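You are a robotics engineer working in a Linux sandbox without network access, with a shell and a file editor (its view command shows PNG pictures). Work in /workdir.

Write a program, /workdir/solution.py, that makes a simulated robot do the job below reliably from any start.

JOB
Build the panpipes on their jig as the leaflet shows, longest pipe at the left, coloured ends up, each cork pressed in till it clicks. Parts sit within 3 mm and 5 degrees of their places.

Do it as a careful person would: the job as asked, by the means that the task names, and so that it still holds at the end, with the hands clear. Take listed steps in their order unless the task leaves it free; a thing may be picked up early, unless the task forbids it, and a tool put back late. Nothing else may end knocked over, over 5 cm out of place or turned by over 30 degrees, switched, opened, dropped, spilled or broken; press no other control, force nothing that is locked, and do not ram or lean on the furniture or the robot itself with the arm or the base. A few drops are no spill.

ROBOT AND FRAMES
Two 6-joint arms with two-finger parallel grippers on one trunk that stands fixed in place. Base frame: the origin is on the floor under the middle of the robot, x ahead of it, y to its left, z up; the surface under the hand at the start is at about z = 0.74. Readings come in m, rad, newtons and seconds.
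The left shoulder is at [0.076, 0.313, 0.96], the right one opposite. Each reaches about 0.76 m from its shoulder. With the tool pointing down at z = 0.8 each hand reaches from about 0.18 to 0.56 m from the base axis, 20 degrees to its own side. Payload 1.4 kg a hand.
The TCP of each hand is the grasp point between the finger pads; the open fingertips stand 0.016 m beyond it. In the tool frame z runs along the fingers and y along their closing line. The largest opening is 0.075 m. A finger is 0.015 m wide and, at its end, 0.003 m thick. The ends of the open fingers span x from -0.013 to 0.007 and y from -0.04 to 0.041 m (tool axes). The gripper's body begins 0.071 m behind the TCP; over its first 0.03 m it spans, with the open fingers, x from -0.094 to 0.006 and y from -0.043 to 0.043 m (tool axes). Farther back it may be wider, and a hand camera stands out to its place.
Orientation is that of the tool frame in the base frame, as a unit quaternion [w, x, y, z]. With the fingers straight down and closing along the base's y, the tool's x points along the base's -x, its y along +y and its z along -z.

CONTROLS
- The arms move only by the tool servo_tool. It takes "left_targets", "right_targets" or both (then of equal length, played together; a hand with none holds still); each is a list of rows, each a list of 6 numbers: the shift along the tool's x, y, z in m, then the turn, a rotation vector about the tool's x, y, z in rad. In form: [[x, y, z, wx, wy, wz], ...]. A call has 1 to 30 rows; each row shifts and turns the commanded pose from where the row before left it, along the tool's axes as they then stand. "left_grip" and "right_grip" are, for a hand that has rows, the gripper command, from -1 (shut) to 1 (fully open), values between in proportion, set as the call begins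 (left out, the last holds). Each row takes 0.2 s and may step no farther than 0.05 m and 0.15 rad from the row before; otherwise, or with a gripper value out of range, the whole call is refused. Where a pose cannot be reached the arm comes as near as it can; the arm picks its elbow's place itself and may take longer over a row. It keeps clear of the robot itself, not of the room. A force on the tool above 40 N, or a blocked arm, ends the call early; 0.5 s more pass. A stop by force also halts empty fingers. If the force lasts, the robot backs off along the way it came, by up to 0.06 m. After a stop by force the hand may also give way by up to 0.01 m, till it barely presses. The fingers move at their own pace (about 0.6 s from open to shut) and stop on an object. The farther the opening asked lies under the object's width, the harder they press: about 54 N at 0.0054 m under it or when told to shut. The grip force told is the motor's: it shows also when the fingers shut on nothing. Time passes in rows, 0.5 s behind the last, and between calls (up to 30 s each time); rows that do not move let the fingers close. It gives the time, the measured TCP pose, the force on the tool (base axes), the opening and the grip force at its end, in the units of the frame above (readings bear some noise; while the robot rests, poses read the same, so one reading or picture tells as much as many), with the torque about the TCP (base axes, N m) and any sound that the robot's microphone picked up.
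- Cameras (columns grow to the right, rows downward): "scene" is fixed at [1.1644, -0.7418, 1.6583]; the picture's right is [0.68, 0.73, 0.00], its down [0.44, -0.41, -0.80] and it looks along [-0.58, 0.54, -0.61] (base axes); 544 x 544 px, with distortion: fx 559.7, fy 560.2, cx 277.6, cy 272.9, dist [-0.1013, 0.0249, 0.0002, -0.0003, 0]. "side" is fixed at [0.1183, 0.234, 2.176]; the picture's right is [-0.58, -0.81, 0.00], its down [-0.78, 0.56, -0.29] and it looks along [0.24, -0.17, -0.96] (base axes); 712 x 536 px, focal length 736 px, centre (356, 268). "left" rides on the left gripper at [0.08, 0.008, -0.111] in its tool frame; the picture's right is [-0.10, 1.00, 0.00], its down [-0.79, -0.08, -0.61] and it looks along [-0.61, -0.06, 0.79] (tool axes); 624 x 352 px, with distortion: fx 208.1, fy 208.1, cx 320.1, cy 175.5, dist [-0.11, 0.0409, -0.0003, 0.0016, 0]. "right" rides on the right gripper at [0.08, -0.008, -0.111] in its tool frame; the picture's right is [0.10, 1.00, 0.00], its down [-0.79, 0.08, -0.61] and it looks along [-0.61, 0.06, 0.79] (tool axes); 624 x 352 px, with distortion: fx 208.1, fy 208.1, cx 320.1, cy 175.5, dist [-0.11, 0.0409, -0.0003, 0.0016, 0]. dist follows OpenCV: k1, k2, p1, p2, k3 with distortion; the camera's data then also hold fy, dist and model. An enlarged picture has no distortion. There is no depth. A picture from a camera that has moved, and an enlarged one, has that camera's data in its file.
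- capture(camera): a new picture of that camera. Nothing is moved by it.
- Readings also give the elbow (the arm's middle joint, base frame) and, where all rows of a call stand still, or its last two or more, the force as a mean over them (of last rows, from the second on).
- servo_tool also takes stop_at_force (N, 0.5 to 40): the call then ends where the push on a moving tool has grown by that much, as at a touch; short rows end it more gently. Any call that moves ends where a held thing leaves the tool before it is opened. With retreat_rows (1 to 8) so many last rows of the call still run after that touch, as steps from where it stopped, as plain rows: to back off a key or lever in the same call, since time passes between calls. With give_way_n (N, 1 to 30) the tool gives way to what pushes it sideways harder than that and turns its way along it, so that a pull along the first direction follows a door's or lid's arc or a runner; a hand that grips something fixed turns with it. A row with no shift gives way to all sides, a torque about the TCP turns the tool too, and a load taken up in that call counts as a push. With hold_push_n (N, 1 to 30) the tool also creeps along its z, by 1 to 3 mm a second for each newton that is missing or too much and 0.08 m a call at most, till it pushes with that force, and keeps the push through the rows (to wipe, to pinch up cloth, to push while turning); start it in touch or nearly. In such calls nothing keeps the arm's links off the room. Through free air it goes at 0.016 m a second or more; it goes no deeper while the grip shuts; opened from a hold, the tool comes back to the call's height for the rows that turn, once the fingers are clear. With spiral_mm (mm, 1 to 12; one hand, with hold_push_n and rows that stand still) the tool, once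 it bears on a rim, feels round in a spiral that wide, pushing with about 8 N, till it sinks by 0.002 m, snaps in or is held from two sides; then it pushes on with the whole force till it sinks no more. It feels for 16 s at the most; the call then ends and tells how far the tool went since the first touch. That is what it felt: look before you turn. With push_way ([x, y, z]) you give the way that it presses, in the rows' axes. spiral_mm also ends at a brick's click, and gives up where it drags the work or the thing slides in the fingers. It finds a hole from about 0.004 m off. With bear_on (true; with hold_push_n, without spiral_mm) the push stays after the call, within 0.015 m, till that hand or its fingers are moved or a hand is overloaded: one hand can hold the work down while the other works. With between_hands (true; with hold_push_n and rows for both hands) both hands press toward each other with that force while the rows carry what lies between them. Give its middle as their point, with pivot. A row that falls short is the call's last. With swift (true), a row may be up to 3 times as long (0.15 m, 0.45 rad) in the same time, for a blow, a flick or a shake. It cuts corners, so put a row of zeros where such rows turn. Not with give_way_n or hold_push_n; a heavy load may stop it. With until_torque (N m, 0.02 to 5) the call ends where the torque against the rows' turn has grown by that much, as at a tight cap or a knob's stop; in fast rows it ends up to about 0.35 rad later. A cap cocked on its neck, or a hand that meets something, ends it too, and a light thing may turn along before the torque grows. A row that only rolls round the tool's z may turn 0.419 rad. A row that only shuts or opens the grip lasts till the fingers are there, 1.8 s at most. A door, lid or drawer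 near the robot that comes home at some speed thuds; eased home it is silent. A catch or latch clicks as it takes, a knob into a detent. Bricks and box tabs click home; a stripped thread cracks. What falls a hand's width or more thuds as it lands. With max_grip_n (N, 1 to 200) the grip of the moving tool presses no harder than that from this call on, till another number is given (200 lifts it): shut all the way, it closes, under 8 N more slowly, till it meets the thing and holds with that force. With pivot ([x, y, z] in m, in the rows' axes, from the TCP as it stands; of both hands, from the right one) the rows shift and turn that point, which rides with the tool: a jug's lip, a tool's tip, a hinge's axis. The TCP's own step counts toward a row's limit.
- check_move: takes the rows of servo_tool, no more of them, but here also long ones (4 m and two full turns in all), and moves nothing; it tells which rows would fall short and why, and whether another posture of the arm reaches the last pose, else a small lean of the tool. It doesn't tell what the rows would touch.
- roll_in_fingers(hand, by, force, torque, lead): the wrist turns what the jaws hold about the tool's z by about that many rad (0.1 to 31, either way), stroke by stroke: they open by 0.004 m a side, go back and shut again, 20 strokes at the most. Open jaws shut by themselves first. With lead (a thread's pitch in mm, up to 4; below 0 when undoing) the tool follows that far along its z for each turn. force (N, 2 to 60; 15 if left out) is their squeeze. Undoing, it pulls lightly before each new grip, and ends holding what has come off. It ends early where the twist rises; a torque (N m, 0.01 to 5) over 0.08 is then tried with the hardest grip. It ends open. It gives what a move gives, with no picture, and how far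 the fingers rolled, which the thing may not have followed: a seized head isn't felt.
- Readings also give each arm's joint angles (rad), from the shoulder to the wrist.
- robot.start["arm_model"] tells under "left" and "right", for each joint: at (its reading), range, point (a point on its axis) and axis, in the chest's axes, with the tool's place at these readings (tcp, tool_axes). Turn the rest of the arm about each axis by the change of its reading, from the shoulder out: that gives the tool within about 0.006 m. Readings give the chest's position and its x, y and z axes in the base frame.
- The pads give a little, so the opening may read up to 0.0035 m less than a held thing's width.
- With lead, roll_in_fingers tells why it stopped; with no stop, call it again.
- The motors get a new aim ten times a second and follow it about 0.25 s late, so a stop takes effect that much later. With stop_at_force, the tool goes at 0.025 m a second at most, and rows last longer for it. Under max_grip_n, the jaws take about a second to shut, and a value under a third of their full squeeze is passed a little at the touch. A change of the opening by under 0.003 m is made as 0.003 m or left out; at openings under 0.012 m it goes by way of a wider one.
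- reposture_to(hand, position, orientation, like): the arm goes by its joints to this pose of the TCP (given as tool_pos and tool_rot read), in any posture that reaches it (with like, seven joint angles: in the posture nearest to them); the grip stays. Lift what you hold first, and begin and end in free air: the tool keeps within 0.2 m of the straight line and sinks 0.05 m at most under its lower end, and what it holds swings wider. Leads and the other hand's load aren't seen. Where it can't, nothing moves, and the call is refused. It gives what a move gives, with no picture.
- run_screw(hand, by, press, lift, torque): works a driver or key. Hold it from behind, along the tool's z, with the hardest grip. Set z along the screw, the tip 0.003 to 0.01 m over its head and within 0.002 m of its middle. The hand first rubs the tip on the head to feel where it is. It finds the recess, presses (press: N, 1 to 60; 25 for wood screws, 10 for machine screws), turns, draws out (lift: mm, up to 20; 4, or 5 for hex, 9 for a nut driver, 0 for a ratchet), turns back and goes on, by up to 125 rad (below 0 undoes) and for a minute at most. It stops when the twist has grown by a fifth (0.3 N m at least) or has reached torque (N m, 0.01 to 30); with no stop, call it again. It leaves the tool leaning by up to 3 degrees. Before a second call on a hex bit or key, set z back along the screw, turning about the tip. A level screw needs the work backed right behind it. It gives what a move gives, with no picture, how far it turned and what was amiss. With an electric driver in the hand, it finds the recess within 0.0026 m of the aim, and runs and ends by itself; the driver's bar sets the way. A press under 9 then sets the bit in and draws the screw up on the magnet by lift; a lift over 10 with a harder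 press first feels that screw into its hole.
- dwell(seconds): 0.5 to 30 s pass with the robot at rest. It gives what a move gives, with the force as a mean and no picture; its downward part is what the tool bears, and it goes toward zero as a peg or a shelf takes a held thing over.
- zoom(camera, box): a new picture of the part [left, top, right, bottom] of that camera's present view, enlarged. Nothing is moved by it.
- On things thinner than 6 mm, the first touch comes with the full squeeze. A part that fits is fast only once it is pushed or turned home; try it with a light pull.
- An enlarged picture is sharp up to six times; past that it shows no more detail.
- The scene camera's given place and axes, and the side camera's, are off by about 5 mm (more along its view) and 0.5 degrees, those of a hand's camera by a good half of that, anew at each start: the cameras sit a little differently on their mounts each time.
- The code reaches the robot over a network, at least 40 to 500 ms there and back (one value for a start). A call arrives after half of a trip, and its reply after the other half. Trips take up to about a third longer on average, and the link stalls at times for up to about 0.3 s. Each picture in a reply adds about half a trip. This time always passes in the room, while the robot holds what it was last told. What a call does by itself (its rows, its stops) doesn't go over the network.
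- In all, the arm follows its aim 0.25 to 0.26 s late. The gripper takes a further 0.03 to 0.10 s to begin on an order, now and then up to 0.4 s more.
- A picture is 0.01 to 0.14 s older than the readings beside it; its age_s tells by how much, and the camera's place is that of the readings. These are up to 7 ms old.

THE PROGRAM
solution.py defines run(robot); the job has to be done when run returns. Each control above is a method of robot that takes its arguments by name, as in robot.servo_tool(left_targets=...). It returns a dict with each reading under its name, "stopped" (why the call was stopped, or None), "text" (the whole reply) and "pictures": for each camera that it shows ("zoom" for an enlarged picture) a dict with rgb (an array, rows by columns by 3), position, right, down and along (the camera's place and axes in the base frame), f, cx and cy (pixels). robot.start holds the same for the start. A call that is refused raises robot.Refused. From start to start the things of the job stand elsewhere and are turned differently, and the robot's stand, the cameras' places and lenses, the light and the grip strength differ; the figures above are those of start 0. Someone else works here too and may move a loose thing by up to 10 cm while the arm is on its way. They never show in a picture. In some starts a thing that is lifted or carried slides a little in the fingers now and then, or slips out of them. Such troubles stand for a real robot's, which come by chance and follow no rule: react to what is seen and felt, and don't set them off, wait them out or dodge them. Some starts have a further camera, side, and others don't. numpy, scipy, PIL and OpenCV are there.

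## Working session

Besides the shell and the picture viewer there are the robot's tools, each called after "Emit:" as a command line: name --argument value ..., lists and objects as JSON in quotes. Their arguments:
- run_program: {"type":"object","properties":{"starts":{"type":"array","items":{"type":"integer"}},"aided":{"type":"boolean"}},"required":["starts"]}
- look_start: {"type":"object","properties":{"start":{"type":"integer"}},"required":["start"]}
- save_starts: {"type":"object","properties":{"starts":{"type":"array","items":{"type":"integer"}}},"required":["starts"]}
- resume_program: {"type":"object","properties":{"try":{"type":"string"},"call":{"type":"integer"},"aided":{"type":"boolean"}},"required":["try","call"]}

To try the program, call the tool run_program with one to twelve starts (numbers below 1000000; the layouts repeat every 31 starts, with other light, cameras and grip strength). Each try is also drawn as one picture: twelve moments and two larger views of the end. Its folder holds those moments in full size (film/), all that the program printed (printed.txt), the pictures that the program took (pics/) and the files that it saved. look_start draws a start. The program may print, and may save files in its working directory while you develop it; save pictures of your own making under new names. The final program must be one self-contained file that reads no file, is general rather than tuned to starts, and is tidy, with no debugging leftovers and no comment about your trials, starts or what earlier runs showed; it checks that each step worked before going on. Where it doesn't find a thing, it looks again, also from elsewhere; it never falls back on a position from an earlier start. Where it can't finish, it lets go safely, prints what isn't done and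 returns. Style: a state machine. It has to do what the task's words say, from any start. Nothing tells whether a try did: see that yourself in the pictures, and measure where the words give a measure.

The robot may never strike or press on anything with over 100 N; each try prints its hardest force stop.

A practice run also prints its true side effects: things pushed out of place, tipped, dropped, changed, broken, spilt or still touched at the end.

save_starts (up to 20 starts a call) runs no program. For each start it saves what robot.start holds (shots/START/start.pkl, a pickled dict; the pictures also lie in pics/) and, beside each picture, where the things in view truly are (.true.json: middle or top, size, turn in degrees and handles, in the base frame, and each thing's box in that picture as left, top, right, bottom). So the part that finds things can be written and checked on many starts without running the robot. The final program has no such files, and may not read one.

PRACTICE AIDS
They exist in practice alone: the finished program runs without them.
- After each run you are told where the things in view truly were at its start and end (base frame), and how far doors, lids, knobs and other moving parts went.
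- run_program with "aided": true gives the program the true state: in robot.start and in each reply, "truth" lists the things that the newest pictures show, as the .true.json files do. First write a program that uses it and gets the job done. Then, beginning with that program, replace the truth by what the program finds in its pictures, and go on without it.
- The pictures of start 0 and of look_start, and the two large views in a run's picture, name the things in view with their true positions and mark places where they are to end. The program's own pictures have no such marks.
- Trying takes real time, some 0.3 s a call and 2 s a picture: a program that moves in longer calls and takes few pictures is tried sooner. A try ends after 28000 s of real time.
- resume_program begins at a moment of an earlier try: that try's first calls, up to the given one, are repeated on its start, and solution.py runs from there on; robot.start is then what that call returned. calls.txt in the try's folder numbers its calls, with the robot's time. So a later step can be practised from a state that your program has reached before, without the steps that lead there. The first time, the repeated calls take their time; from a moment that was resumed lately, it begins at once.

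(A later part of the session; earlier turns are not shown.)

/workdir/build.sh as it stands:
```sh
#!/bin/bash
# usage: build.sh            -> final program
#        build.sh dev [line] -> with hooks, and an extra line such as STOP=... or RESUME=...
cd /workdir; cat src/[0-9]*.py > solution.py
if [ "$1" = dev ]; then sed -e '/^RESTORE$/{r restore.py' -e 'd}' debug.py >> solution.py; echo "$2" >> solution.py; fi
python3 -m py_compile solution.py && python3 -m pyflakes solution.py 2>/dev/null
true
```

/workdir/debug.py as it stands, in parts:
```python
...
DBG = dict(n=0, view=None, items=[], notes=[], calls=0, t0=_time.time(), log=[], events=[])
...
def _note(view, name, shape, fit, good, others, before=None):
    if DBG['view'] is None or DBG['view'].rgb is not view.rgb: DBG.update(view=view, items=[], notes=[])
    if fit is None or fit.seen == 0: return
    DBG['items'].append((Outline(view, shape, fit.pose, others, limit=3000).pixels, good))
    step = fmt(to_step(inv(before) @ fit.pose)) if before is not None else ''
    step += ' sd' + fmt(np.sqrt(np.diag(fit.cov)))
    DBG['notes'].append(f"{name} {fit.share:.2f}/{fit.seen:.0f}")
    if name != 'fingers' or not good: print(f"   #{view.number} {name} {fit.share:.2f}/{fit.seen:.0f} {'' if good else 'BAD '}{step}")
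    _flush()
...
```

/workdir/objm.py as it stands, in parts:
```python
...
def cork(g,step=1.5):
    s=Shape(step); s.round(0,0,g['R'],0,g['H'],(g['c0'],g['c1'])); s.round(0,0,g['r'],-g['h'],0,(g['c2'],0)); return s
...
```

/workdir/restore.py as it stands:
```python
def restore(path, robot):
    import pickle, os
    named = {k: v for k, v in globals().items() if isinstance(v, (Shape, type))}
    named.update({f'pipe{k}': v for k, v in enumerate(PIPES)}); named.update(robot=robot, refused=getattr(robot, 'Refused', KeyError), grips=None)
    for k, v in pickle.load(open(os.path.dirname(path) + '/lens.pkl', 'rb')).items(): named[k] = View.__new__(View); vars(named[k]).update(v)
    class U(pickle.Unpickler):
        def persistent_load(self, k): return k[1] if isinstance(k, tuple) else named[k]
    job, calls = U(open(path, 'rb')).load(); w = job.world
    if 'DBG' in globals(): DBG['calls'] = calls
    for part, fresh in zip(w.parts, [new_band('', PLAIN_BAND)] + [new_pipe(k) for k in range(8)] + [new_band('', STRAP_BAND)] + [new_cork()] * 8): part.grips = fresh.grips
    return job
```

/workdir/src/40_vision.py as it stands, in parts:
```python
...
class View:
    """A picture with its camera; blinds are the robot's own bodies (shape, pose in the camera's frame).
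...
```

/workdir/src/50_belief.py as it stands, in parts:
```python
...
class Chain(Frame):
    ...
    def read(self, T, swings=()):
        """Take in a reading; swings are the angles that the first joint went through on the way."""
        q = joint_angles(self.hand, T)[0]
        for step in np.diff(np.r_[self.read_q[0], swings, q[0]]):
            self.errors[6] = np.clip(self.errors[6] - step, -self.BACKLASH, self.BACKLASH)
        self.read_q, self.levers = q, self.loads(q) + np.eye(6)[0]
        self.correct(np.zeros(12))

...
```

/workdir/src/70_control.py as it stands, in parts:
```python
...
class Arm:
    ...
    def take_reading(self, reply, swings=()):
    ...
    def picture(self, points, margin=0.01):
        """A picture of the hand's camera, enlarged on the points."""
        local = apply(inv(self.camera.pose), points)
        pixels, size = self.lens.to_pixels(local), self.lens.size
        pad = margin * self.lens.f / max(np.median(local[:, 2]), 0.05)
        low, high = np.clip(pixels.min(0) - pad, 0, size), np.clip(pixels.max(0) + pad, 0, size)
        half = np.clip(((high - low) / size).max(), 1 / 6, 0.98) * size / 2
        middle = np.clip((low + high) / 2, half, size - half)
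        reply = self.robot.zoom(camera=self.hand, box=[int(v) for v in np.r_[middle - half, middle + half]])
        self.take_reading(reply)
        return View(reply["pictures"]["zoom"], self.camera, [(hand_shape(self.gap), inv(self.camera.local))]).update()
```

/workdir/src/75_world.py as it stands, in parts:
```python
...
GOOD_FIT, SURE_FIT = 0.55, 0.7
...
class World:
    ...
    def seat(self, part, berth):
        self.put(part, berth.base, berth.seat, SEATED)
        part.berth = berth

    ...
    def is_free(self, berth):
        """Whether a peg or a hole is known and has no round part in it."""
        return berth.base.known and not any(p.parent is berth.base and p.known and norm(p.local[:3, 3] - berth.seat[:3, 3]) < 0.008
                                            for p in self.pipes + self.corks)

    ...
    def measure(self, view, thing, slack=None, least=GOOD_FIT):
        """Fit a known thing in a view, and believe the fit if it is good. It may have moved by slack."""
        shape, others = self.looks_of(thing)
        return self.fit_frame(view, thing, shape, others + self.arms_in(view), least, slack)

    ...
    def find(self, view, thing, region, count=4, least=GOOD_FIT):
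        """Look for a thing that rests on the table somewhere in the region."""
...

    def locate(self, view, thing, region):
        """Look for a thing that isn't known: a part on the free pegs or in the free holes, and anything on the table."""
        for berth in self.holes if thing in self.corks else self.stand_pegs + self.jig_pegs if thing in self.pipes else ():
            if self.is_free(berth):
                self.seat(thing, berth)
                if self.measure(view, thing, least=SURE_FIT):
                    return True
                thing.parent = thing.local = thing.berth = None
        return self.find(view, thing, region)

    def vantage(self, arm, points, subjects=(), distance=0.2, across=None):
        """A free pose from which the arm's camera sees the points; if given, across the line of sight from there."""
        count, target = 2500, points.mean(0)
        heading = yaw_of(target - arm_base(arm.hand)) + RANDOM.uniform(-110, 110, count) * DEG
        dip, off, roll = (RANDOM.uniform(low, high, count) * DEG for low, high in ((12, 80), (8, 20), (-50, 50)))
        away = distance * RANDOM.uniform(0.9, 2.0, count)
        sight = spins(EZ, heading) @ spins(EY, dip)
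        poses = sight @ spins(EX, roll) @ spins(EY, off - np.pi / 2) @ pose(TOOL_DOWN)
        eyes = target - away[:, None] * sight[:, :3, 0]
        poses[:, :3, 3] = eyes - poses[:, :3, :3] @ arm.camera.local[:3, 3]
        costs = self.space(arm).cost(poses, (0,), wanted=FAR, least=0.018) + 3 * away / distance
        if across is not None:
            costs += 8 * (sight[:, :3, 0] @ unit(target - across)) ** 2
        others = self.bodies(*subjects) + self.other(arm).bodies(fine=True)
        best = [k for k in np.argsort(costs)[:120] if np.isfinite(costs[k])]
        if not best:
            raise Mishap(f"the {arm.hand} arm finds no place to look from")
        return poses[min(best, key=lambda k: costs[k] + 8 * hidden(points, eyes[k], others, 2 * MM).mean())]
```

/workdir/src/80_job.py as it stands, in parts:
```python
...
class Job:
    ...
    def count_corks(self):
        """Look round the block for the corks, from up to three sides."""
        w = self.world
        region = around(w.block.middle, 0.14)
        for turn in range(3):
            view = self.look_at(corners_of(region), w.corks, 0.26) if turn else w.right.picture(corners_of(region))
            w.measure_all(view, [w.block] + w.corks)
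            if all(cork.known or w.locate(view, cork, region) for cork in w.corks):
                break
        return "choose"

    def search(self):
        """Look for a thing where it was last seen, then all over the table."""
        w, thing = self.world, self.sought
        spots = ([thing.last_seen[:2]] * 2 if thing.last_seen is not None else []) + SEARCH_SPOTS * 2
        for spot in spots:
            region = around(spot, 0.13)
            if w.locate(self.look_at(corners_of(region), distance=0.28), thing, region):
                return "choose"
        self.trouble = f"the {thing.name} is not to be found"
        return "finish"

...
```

Emit:
run_program --starts '[0,1,2,3]'

```text
start 0: the program ran to its end; ended at 7 s after 3 calls; force stops 0; side effects: none; picture: runs/016_start0/film.png
truly, at the start (base frame, m): plain band middle [0.327, 0.029, 0.748], turned 47.0 degrees; strap band middle [0.598, 0.108, 0.748], turned -131.0 degrees; cane pipe middle [0.612, 0.31, 0.838], turned -98.0 degrees; cane pipe middle [0.605, 0.258, 0.829], turned -98.0 degrees; cane pipe middle [0.619, 0.361, 0.821], turned -98.0 degrees; cane pipe middle [0.568, 0.369, 0.81], turned -98.0 degrees; cane pipe middle [0.554, 0.266, 0.804], turned -98.0 degrees; cane pipe middle [0.509, 0.324, 0.797], turned -98.0 degrees; cane pipe middle [0.502, 0.273, 0.792], turned -98.0 degrees; cane pipe middle [0.516, 0.376, 0.788], turned -98.0 degrees; tuning cork middle [0.45, -0.077, 0.749], turned 116.0 degrees; tuning cork middle [0.443, -0.16, 0.76], turned -90.0 degrees; tuning cork middle [0.439, -0.252, 0.749], turned 9.0 degrees; tuning cork middle [0.504, -0.071, 0.749], turned 151.0 degrees; tuning cork middle [0.477, -0.263, 0.749], turned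 122.0 degrees; tuning cork middle [0.635, -0.143, 0.749], turned -48.0 degrees
truly, at the end (base frame, m): plain band middle [0.327, 0.029, 0.748], turned 47.0 degrees; strap band middle [0.598, 0.108, 0.748], turned -131.0 degrees; cane pipe middle [0.612, 0.31, 0.838], turned -98.0 degrees; cane pipe middle [0.605, 0.258, 0.829], turned -98.0 degrees; cane pipe middle [0.619, 0.361, 0.821], turned -98.0 degrees; cane pipe middle [0.568, 0.369, 0.81], turned -98.0 degrees; cane pipe middle [0.554, 0.266, 0.804], turned -98.0 degrees; cane pipe middle [0.509, 0.324, 0.797], turned -98.0 degrees; cane pipe middle [0.502, 0.273, 0.792], turned -98.0 degrees; cane pipe middle [0.516, 0.376, 0.788], turned -98.0 degrees; tuning cork middle [0.45, -0.077, 0.749], turned 116.0 degrees; tuning cork middle [0.443, -0.16, 0.76], turned -90.0 degrees; tuning cork middle [0.439, -0.252, 0.749], turned 9.0 degrees; tuning cork middle [0.504, -0.071, 0.749], turned 151.0 degrees; tuning cork middle [0.477, -0.263, 0.749], turned 122.0 degrees; tuning cork middle [0.635, -0.143, 0.749], turned -48.0 degrees

  File "solution.py", line 1994, in picture2
    view = picture(self, *a, **k); DBG['calls'] += 1; view.number = DBG['calls']; return view
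  File "solution.py", line 1303, in picture
    self.take_reading(reply)
    ~~~~~~~~~~~~~~~~~^^^^^^^
  File "solution.py", line 1177, in take_reading
    self.reply, read, before = reply, read_pose(reply, self.hand), self.chain.read_q
                                      ~~~~~~~~~^^^^^^^^^^^^^^^^^^
  File "solution.py", line 1129, in read_pose
    w, x, y, z = reply[f"{hand}_tool_rot"]
                 ~~~~~^^^^^^^^^^^^^^^^^^^^
KeyError: 'left_tool_rot'

calls 2 real 5s cpu 1s open 18 clicked 0

start 1: the program ran to its end; ended at 6 s after 3 calls; force stops 0; side effects: none; picture: runs/016_start1/film.png
truly, at the start (base frame, m): plain band middle [0.288, -0.011, 0.748], turned 68.0 degrees; strap band middle [0.596, 0.03, 0.748], turned 92.0 degrees; cane pipe middle [0.544, 0.25, 0.838], turned -87.0 degrees; cane pipe middle [0.547, 0.198, 0.829], turned -87.0 degrees; cane pipe middle [0.542, 0.302, 0.821], turned -87.0 degrees; cane pipe middle [0.49, 0.299, 0.81], turned -87.0 degrees; cane pipe middle [0.495, 0.195, 0.804], turned -87.0 degrees; cane pipe middle [0.44, 0.244, 0.797], turned -87.0 degrees; cane pipe middle [0.443, 0.192, 0.792], turned -87.0 degrees; cane pipe middle [0.438, 0.296, 0.788], turned -87.0 degrees; tuning cork middle [0.395, -0.163, 0.749], turned 5.0 degrees; tuning cork middle [0.394, -0.245, 0.749], turned -131.0 degrees; tuning cork middle [0.417, -0.336, 0.749], turned -88.0 degrees; tuning cork middle [0.501, -0.168, 0.749], turned 37.0 degrees; tuning cork middle [0.48, -0.343, 0.749], turned 33.0 degrees; tuning cork middle [0.608, -0.181, 0.749], turned -128.0 degrees
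truly, at the end (base frame, m): plain band middle [0.288, -0.011, 0.748], turned 68.0 degrees; strap band middle [0.596, 0.03, 0.748], turned 92.0 degrees; cane pipe middle [0.544, 0.25, 0.838], turned -87.0 degrees; cane pipe middle [0.547, 0.198, 0.829], turned -87.0 degrees; cane pipe middle [0.542, 0.302, 0.821], turned -87.0 degrees; cane pipe middle [0.49, 0.299, 0.81], turned -87.0 degrees; cane pipe middle [0.495, 0.195, 0.804], turned -87.0 degrees; cane pipe middle [0.44, 0.244, 0.797], turned -87.0 degrees; cane pipe middle [0.443, 0.192, 0.792], turned -87.0 degrees; cane pipe middle [0.438, 0.296, 0.788], turned -87.0 degrees; tuning cork middle [0.395, -0.163, 0.749], turned 5.0 degrees; tuning cork middle [0.394, -0.245, 0.749], turned -131.0 degrees; tuning cork middle [0.417, -0.336, 0.749], turned -88.0 degrees; tuning cork middle [0.501, -0.168, 0.749], turned 37.0 degrees; tuning cork middle [0.48, -0.343, 0.749], turned 33.0 degrees; tuning cork middle [0.608, -0.181, 0.749], turned -128.0 degrees

  File "solution.py", line 1994, in picture2
    view = picture(self, *a, **k); DBG['calls'] += 1; view.number = DBG['calls']; return view
  File "solution.py", line 1303, in picture
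    self.take_reading(reply)
    ~~~~~~~~~~~~~~~~~^^^^^^^
  File "solution.py", line 1177, in take_reading
    self.reply, read, before = reply, read_pose(reply, self.hand), self.chain.read_q
                                      ~~~~~~~~~^^^^^^^^^^^^^^^^^^
  File "solution.py", line 1129, in read_pose
    w, x, y, z = reply[f"{hand}_tool_rot"]
                 ~~~~~^^^^^^^^^^^^^^^^^^^^
KeyError: 'left_tool_rot'

calls 2 real 5s cpu 1s open 18 clicked 0

start 2: the program ran to its end; ended at 7 s after 3 calls; force stops 0; side effects: none; picture: runs/016_start2/film.png
truly, at the start (base frame, m): plain band middle [0.321, 0.148, 0.748], turned -54.0 degrees; strap band middle [0.665, 0.126, 0.748], turned 101.0 degrees; cane pipe middle [0.597, 0.275, 0.838], turned -90.0 degrees; cane pipe middle [0.597, 0.223, 0.829], turned -90.0 degrees; cane pipe middle [0.597, 0.327, 0.821], turned -90.0 degrees; cane pipe middle [0.545, 0.327, 0.81], turned -90.0 degrees; cane pipe middle [0.545, 0.223, 0.804], turned -90.0 degrees; cane pipe middle [0.493, 0.275, 0.797], turned -90.0 degrees; cane pipe middle [0.493, 0.223, 0.792], turned -90.0 degrees; cane pipe middle [0.493, 0.327, 0.788], turned -90.0 degrees; tuning cork middle [0.462, -0.159, 0.749], turned 91.0 degrees; tuning cork middle [0.396, -0.185, 0.749], turned -17.0 degrees; tuning cork middle [0.469, -0.293, 0.749], turned 102.0 degrees; tuning cork middle [0.55, -0.158, 0.76], turned -95.0 degrees; tuning cork middle [0.542, -0.251, 0.76], turned -95.0 degrees; tuning cork middle [0.636, -0.143, 0.749], turned -18.0 degrees
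truly, at the end (base frame, m): plain band middle [0.321, 0.148, 0.748], turned -54.0 degrees; strap band middle [0.665, 0.126, 0.748], turned 101.0 degrees; cane pipe middle [0.597, 0.275, 0.838], turned -90.0 degrees; cane pipe middle [0.597, 0.223, 0.829], turned -90.0 degrees; cane pipe middle [0.597, 0.327, 0.821], turned -90.0 degrees; cane pipe middle [0.545, 0.327, 0.81], turned -90.0 degrees; cane pipe middle [0.545, 0.223, 0.804], turned -90.0 degrees; cane pipe middle [0.493, 0.275, 0.797], turned -90.0 degrees; cane pipe middle [0.493, 0.223, 0.792], turned -90.0 degrees; cane pipe middle [0.493, 0.327, 0.788], turned -90.0 degrees; tuning cork middle [0.462, -0.159, 0.749], turned 91.0 degrees; tuning cork middle [0.396, -0.185, 0.749], turned -17.0 degrees; tuning cork middle [0.469, -0.293, 0.749], turned 102.0 degrees; tuning cork middle [0.55, -0.158, 0.76], turned -95.0 degrees; tuning cork middle [0.542, -0.251, 0.76], turned -95.0 degrees; tuning cork middle [0.636, -0.143, 0.749], turned -18.0 degrees

  File "solution.py", line 1994, in picture2
    view = picture(self, *a, **k); DBG['calls'] += 1; view.number = DBG['calls']; return view
  File "solution.py", line 1303, in picture
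    self.take_reading(reply)
    ~~~~~~~~~~~~~~~~~^^^^^^^
  File "solution.py", line 1177, in take_reading
    self.reply, read, before = reply, read_pose(reply, self.hand), self.chain.read_q
                                      ~~~~~~~~~^^^^^^^^^^^^^^^^^^
  File "solution.py", line 1129, in read_pose
    w, x, y, z = reply[f"{hand}_tool_rot"]
                 ~~~~~^^^^^^^^^^^^^^^^^^^^
KeyError: 'left_tool_rot'

calls 2 real 5s cpu 1s open 18 clicked 0

start 3: the program ran to its end; ended at 7 s after 3 calls; force stops 0; side effects: none; picture: runs/016_start3/film.png
truly, at the start (base frame, m): plain band middle [0.349, 0.237, 0.748], turned -89.0 degrees; strap band middle [0.588, 0.104, 0.748], turned 51.0 degrees; cane pipe middle [0.582, 0.301, 0.838], turned -114.0 degrees; cane pipe middle [0.561, 0.254, 0.829], turned -114.0 degrees; cane pipe middle [0.604, 0.349, 0.821], turned -114.0 degrees; cane pipe middle [0.557, 0.37, 0.81], turned -114.0 degrees; cane pipe middle [0.514, 0.276, 0.804], turned -114.0 degrees; cane pipe middle [0.488, 0.344, 0.797], turned -114.0 degrees; cane pipe middle [0.466, 0.297, 0.792], turned -114.0 degrees; cane pipe middle [0.509, 0.392, 0.788], turned -114.0 degrees; tuning cork middle [0.423, -0.06, 0.749], turned 176.0 degrees; tuning cork middle [0.453, -0.168, 0.76], turned -87.0 degrees; tuning cork middle [0.456, -0.215, 0.76], turned -87.0 degrees; tuning cork middle [0.5, -0.066, 0.749], turned -44.0 degrees; tuning cork middle [0.492, -0.265, 0.749], turned -44.0 degrees; tuning cork middle [0.572, -0.095, 0.749], turned 24.0 degrees
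truly, at the end (base frame, m): plain band middle [0.349, 0.237, 0.748], turned -89.0 degrees; strap band middle [0.588, 0.104, 0.748], turned 51.0 degrees; cane pipe middle [0.582, 0.301, 0.838], turned -114.0 degrees; cane pipe middle [0.561, 0.254, 0.829], turned -114.0 degrees; cane pipe middle [0.604, 0.349, 0.821], turned -114.0 degrees; cane pipe middle [0.557, 0.37, 0.81], turned -114.0 degrees; cane pipe middle [0.514, 0.276, 0.804], turned -114.0 degrees; cane pipe middle [0.488, 0.344, 0.797], turned -114.0 degrees; cane pipe middle [0.466, 0.297, 0.792], turned -114.0 degrees; cane pipe middle [0.509, 0.392, 0.788], turned -114.0 degrees; tuning cork middle [0.423, -0.06, 0.749], turned 176.0 degrees; tuning cork middle [0.453, -0.168, 0.76], turned -87.0 degrees; tuning cork middle [0.456, -0.215, 0.76], turned -87.0 degrees; tuning cork middle [0.5, -0.066, 0.749], turned -44.0 degrees; tuning cork middle [0.492, -0.265, 0.749], turned -44.0 degrees; tuning cork middle [0.572, -0.095, 0.749], turned 24.0 degrees

  File "solution.py", line 1994, in picture2
    view = picture(self, *a, **k); DBG['calls'] += 1; view.number = DBG['calls']; return view
  File "solution.py", line 1303, in picture
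    self.take_reading(reply)
    ~~~~~~~~~~~~~~~~~^^^^^^^
  File "solution.py", line 1177, in take_reading
    self.reply, read, before = reply, read_pose(reply, self.hand), self.chain.read_q
                                      ~~~~~~~~~^^^^^^^^^^^^^^^^^^
  File "solution.py", line 1129, in read_pose
    w, x, y, z = reply[f"{hand}_tool_rot"]
                 ~~~~~^^^^^^^^^^^^^^^^^^^^
KeyError: 'left_tool_rot'

calls 2 real 6s cpu 1s open 18 clicked 0
```

```bash
cd /workdir && python3 - <<'E'
def sub(f,a,b,n=1):
    s=open(f).read(); assert a in s,(f,a); open(f,'w').write(s.replace(a,b,n))
sub('src/70_control.py','''        self.take_reading(reply)
        return View(''','''        return View(''')
E
cat > ed.py <<'E'
def sub(f,a,b,n=1):
    import glob
    f=glob.glob(f'/workdir/src/{f}*')[0] if str(f).isdigit() else '/workdir/'+f
    s=open(f).read(); assert a in s,(f,a); open(f,'w').write(s.replace(a,b,n))
E
./build.sh dev 'STOP=lambda job: job.state=="approach"'; rm -rf runs/016*
```

```text
(no output)
```

Emit:
run_program --starts '[0]'

```text
start 0: the program ran to its end; ended at 19 s after 11 calls; force stops 0; side effects: none; picture: runs/017_start0/film.png
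truly, at the start (base frame, m): plain band middle [0.327, 0.029, 0.748], turned 47.0 degrees; strap band middle [0.598, 0.108, 0.748], turned -131.0 degrees; cane pipe middle [0.612, 0.31, 0.838], turned -98.0 degrees; cane pipe middle [0.605, 0.258, 0.829], turned -98.0 degrees; cane pipe middle [0.619, 0.361, 0.821], turned -98.0 degrees; cane pipe middle [0.568, 0.369, 0.81], turned -98.0 degrees; cane pipe middle [0.554, 0.266, 0.804], turned -98.0 degrees; cane pipe middle [0.509, 0.324, 0.797], turned -98.0 degrees; cane pipe middle [0.502, 0.273, 0.792], turned -98.0 degrees; cane pipe middle [0.516, 0.376, 0.788], turned -98.0 degrees; tuning cork middle [0.45, -0.077, 0.749], turned 116.0 degrees; tuning cork middle [0.443, -0.16, 0.76], turned -90.0 degrees; tuning cork middle [0.439, -0.252, 0.749], turned 9.0 degrees; tuning cork middle [0.504, -0.071, 0.749], turned 151.0 degrees; tuning cork middle [0.477, -0.263, 0.749], turned 122.0 degrees; tuning cork middle [0.635, -0.143, 0.749], turned -48.0 degrees
truly, at the end (base frame, m): plain band middle [0.327, 0.029, 0.748], turned 47.0 degrees; strap band middle [0.598, 0.108, 0.748], turned -131.0 degrees; cane pipe middle [0.612, 0.31, 0.838], turned -98.0 degrees; cane pipe middle [0.605, 0.258, 0.829], turned -98.0 degrees; cane pipe middle [0.619, 0.361, 0.821], turned -98.0 degrees; cane pipe middle [0.568, 0.369, 0.81], turned -98.0 degrees; cane pipe middle [0.554, 0.266, 0.804], turned -98.0 degrees; cane pipe middle [0.509, 0.324, 0.797], turned -98.0 degrees; cane pipe middle [0.502, 0.273, 0.792], turned -98.0 degrees; cane pipe middle [0.516, 0.376, 0.788], turned -98.0 degrees; tuning cork middle [0.45, -0.077, 0.749], turned 116.0 degrees; tuning cork middle [0.443, -0.16, 0.76],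 turned -90.0 degrees; tuning cork middle [0.439, -0.252, 0.749], turned 9.0 degrees; tuning cork middle [0.504, -0.071, 0.749], turned 151.0 degrees; tuning cork middle [0.477, -0.263, 0.749], turned 122.0 degrees; tuning cork middle [0.635, -0.143, 0.749], turned -48.0 degrees
calls 11 real 31s cpu 15s open 18 clicked 0
```

```bash
cd /workdir && cat runs/017_start0/log.txt | cut -c1-170
```

```text
== survey (call 0, 0s)
   #5 find jig 0.94/541  sd[1.0 0.7 1.3 0.4 0.5 0.3]
      at [458.1  79.4 770.7] yaw 0 1.4s
   #6 jig 0.83/540 [-3.9 15.3 8.9 1.1 -0.5 0.3] sd[1.0 1.0 1.4 0.3 0.4 0.2]
   #7 find pipe stand 0.86/451  sd[1.3 0.4 1.0 0.2 0.4 0.3]
      at [557.2 316.7 763.3] yaw -8 1.5s
   #7 find plain band 0.71/490  sd[0.7 0.3 0.9 0.3 0.3 0.3]
      at [323.1  29.7 748. ] yaw 136 1.1s
   #7 find strap band 0.69/481  sd[1.1 0.6 0.9 0.3 0.3 0.5]
      at [593.7 104.7 748. ] yaw 138 1.8s
   #8 find cork block 0.83/383  sd[1.3 0.3 1.6 0.3 0.3 0.3]
      at [ 484.9 -162.2  749. ] yaw -1 2.7s
   #8 plain band 0.70/334 [0.1 0.1 -1.1 -0.2 0.1 -0.4] sd[0.2 0.9 1.4 0.3 0.3 0.2]
   #8 strap band 0.85/312 [0.2 -0.0 0.1 -0.0 -0.0 0.6] sd[0.4 1.2 1.0 0.3 0.3 0.3]
   #9 find leaflet 0.35/137 BAD  sd[2.2 1.1 0.6 0.2 0.2 0.5]
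   #10 find leaflet 0.75/75  sd[2.2 0.5 0.5 0.1 0.3 0.5]
      at [818.4  64.1 867.9] yaw 1 0.8s
== choose (call 10, 26s)
== count_corks (call 10, 26s)
   #11 cork block 0.85/383 [1.1 0.1 -1.5 0.2 0.3 0.0] sd[0.8 0.2 0.9 0.2 0.2 0.2]
   #11 cork 0.14/73 BAD [1.4 0.3 -0.0 -0.1 0.1 0.1] sd[0.8 0.2 1.1 0.8 0.8 0.8]
   #11 cork 0.86/72 [0.4 0.6 0.4 0.2 -0.1 -0.1] sd[0.8 0.2 1.0 0.7 0.8 0.8]
   #11 cork 0.14/73 BAD [1.3 0.5 -0.1 -0.1 0.1 0.1] sd[0.8 0.3 1.1 0.8 0.8 0.8]
   #11 cork 0.13/72 BAD [1.0 0.2 -0.0 0.2 0.1 -0.1] sd[0.7 0.3 0.9 0.8 0.8 0.8]
   #11 cork 0.13/72 BAD [0.6 -0.2 0.5 0.1 0.2 0.1] sd[0.8 0.3 1.0 0.8 0.8 0.8]
   #11 cork 0.12/73 BAD [0.4 0.8 0.7 -0.2 0.5 -0.1] sd[0.8 0.3 0.9 0.8 0.8 0.8]
   #11 cork 0.15/71 BAD [0.1 -0.5 0.8 -0.1 0.0 -0.0] sd[0.9 0.3 0.9 0.8 0.8 0.8]
   #11 cork 0.17/71 BAD [0.4 -0.5 0.6 0.1 0.0 -0.1] sd[0.8 0.3 0.9 0.8 0.8 0.8]
   #11 cork 0.19/71 BAD [0.3 -0.1 0.0 0.0 -0.1 -0.0] sd[0.8 0.3 0.8 0.8 0.8 0.8]
   #11 find cork 0.90/94  sd[1.1 1.0 0.8 1.7 0.8 0.9]
      at [ 619. -225.  749.] yaw -55 0.4s
   #11 cork 0.14/73 BAD [1.3 0.5 -0.1 -0.1 0.1 0.1] sd[0.8 0.3 1.1 0.8 0.8 0.8]
   #11 cork 0.13/72 BAD [1.0 0.2 -0.0 0.2 0.1 -0.1] sd[0.7 0.3 0.9 0.8 0.8 0.8]
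   #11 cork 0.13/72 BAD [0.6 -0.2 0.5 0.1 0.2 0.1] sd[0.8 0.3 1.0 0.8 0.8 0.8]
   #11 cork 0.12/73 BAD [0.4 0.7 0.7 -0.2 0.5 -0.1] sd[0.8 0.3 0.9 0.8 0.8 0.8]
   #11 cork 0.15/71 BAD [0.1 -0.4 0.8 -0.1 0.1 -0.0] sd[0.9 0.3 0.9 0.8 0.8 0.8]
   #11 cork 0.17/72 BAD [0.4 -0.5 0.6 0.1 0.0 -0.1] sd[0.8 0.3 0.9 0.8 0.8 0.8]
   #11 cork 0.19/71 BAD [0.3 -0.1 0.0 0.0 -0.1 -0.0] sd[0.8 0.3 0.8 0.8 0.8 0.8]
   #11 find cork 0.90/93  sd[1.1 0.3 0.8 1.0 0.7 0.8]
      at [ 433.  -256.8  749. ] yaw -172 0.4s
   #11 cork 0.14/73 BAD [1.3 0.5 -0.0 -0.1 0.1 0.1] sd[0.8 0.3 1.0 0.8 0.8 0.8]
   #11 cork 0.12/72 BAD [1.0 0.2 -0.0 0.2 0.1 -0.1] sd[0.7 0.3 0.9 0.8 0.8 0.8]
   #11 cork 0.13/72 BAD [0.6 -0.1 0.5 0.1 0.2 0.1] sd[0.8 0.3 1.0 0.8 0.8 0.8]
   #11 cork 0.12/73 BAD [0.4 0.8 0.7 -0.2 0.4 -0.1] sd[0.8 0.3 0.9 0.8 0.8 0.8]
   #11 cork 0.15/71 BAD [0.1 -0.5 0.8 -0.1 0.1 -0.0] sd[0.8 0.3 0.9 0.8 0.8 0.8]
   #11 cork 0.17/72 BAD [0.4 -0.5 0.6 0.1 0.0 -0.1] sd[0.8 0.3 0.9 0.8 0.8 0.8]
   #11 cork 0.19/71 BAD [0.3 -0.1 0.0 0.0 -0.1 -0.0] sd[0.8 0.3 0.8 0.8 0.8 0.8]
   #11 find cork 0.88/96  sd[1.1 0.7 0.7 1.1 0.7 0.8]
      at [ 470.1 -269.7  749. ] yaw -58 0.4s
   #11 cork 0.14/73 BAD [1.3 0.5 -0.0 -0.1 0.1 0.1] sd[0.8 0.3 1.0 0.8 0.8 0.8]
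   #11 cork 0.13/72 BAD [1.0 0.2 -0.0 0.2 0.1 -0.1] sd[0.7 0.3 0.9 0.8 0.8 0.8]
   #11 cork 0.13/72 BAD [0.6 -0.1 0.5 0.1 0.2 0.1] sd[0.8 0.3 1.0 0.8 0.8 0.8]
   #11 cork 0.12/73 BAD [0.4 0.8 0.7 -0.2 0.4 -0.1] sd[0.8 0.3 0.8 0.8 0.8 0.8]
   #11 cork 0.15/71 BAD [0.1 -0.5 0.8 -0.1 0.1 -0.0] sd[0.8 0.3 0.9 0.8 0.8 0.8]
   #11 cork 0.17/72 BAD [0.4 -0.5 0.6 0.1 0.0 -0.1] sd[0.8 0.3 0.9 0.8 0.8 0.8]
   #11 cork 0.19/71 BAD [0.3 -0.1 0.0 0.0 -0.1 -0.0] sd[0.8 0.3 0.8 0.8 0.8 0.8]
   #11 find cork 0.88/87  sd[0.9 0.7 0.1 1.2 0.7 0.8]
      at [446.3 -81.7 749. ] yaw -65 0.3s
   #11 cork 0.14/73 BAD [1.3 0.5 -0.0 -0.1 0.1 0.1] sd[0.8 0.2 1.0 0.8 0.8 0.8]
   #11 cork 0.12/72 BAD [1.0 0.2 -0.0 0.2 0.1 -0.1] sd[0.7 0.3 0.9 0.8 0.8 0.8]
   #11 cork 0.13/72 BAD [0.6 -0.2 0.5 0.1 0.2 0.1] sd[0.8 0.3 1.0 0.8 0.8 0.8]
   #11 cork 0.12/73 BAD [0.4 0.8 0.7 -0.2 0.4 -0.1] sd[0.8 0.3 0.8 0.8 0.8 0.8]
   #11 cork 0.15/71 BAD [0.1 -0.5 0.8 -0.1 0.1 -0.0] sd[0.8 0.3 0.9 0.8 0.8 0.8]
   #11 cork 0.17/72 BAD [0.4 -0.5 0.6 0.1 0.0 -0.1] sd[0.8 0.3 0.9 0.8 0.8 0.8]
   #11 cork 0.19/71 BAD [0.3 -0.1 0.0 0.0 -0.1 -0.0] sd[0.8 0.3 0.8 0.8 0.8 0.8]
   #11 find cork 0.82/96  sd[0.8 0.5 0.5 1.6 0.8 0.8]
      at [501. -77. 749.] yaw -28 0.3s
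   #11 cork 0.14/73 BAD [1.3 0.5 -0.0 -0.1 0.1 0.1] sd[0.8 0.3 1.0 0.8 0.8 0.8]
   #11 cork 0.12/72 BAD [1.0 0.2 -0.0 0.2 0.1 -0.1] sd[0.7 0.3 0.9 0.8 0.8 0.8]
   #11 cork 0.13/72 BAD [0.6 -0.1 0.5 0.1 0.2 0.1] sd[0.8 0.3 1.0 0.8 0.8 0.8]
   #11 cork 0.12/73 BAD [0.4 0.8 0.7 -0.2 0.4 -0.1] sd[0.8 0.3 0.8 0.8 0.8 0.8]
   #11 cork 0.15/71 BAD [0.1 -0.5 0.8 -0.1 0.1 -0.0] sd[0.8 0.3 0.9 0.8 0.8 0.8]
   #11 cork 0.17/72 BAD [0.5 -0.5 0.6 0.1 0.0 -0.1] sd[0.8 0.3 0.8 0.8 0.8 0.8]
   #11 cork 0.19/71 BAD [0.3 -0.1 0.0 0.0 -0.1 -0.0] sd[0.8 0.3 0.8 0.8 0.8 0.8]
   #11 find cork 0.74/86  sd[0.9 0.4 1.0 1.3 0.8 0.9]
      at [ 576.8 -179.   749. ] yaw 160 0.2s
   #11 cork 0.14/73 BAD [1.3 0.5 -0.0 -0.1 0.1 0.1] sd[0.8 0.3 1.0 0.8 0.8 0.8]
   #11 cork 0.12/73 BAD [1.1 0.2 -0.0 0.2 0.1 -0.1] sd[0.7 0.3 0.9 0.8 0.8 0.8]
   #11 cork 0.13/72 BAD [0.6 -0.1 0.4 0.1 0.2 0.1] sd[0.8 0.3 1.0 0.8 0.8 0.8]
   #11 cork 0.12/73 BAD [0.4 0.8 0.7 -0.2 0.4 -0.1] sd[0.8 0.3 0.8 0.8 0.8 0.8]
   #11 cork 0.15/71 BAD [0.1 -0.5 0.8 -0.1 0.1 -0.0] sd[0.8 0.3 0.9 0.8 0.8 0.8]
   #11 cork 0.19/69 BAD [0.5 -0.5 0.6 0.1 0.0 -0.1] sd[0.8 0.3 0.8 0.8 0.8 0.8]
   #11 cork 0.19/71 BAD [0.3 -0.1 0.1 0.0 -0.1 -0.0] sd[0.8 0.3 0.8 0.8 0.8 0.8]
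   #11 find cork 0.60/100  sd[0.9 0.7 0.9 1.9 0.9 0.9]
      at [ 628.7 -150.5  749. ] yaw -30 0.2s
== choose (call 11, 31s)
## plain band at [325.5  25.  748. ] cost 0.2 left w27 h45/t15 -> jig [459.   73.8 778.1] 
Not finished (None): plain band is not on the jig; pipe 4 is not on the jig; pipe 3 is not on the jig; pipe 2 is not on the jig; pipe 1 is not on the jig; pipe 5 is not o
```

```bash
cd /workdir && python3 - <<'E'
from ed import sub
s=open('src/75_world.py').read()
a=s.index('    def locate('); b=s.index('    def vantage(')
s=s[:a]+'''    def locate(self, view, things, region):
        """Look for those of some like things that aren't known: on the free pegs or in the free holes, and on the table."""
        missing = [thing for thing in things if not thing.known]
        berths = self.holes if things[0] in self.corks else self.stand_pegs + self.jig_pegs if things[0] in self.pipes else ()
        for berth in berths:
            if missing and self.is_free(berth):
                self.seat(missing[0], berth)
                if self.measure(view, missing[0], least=SURE_FIT):
                    missing.pop(0)
                else:
                    missing[0].parent = missing[0].local = missing[0].berth = None
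        return all(self.find(view, thing, region) for thing in missing)

'''+s[b:]
open('src/75_world.py','w').write(s)
sub(80,"if all(cork.known or w.locate(view, cork, region) for cork in w.corks):","if w.locate(view, w.corks, region):")
sub(80,"region), distance=0.28), thing, region)","region), distance=0.28), [thing], region)")
sub('debug.py',"if name != 'fingers' or not good:","if (name != 'fingers' or not good) and not (name == 'cork' and fit.share < 0.3 and DBG['job'].state in ('count_corks', 'search')):")
E
./build.sh dev 'STOP=lambda job: job.state=="approach"'
```

```text
(no output)
```

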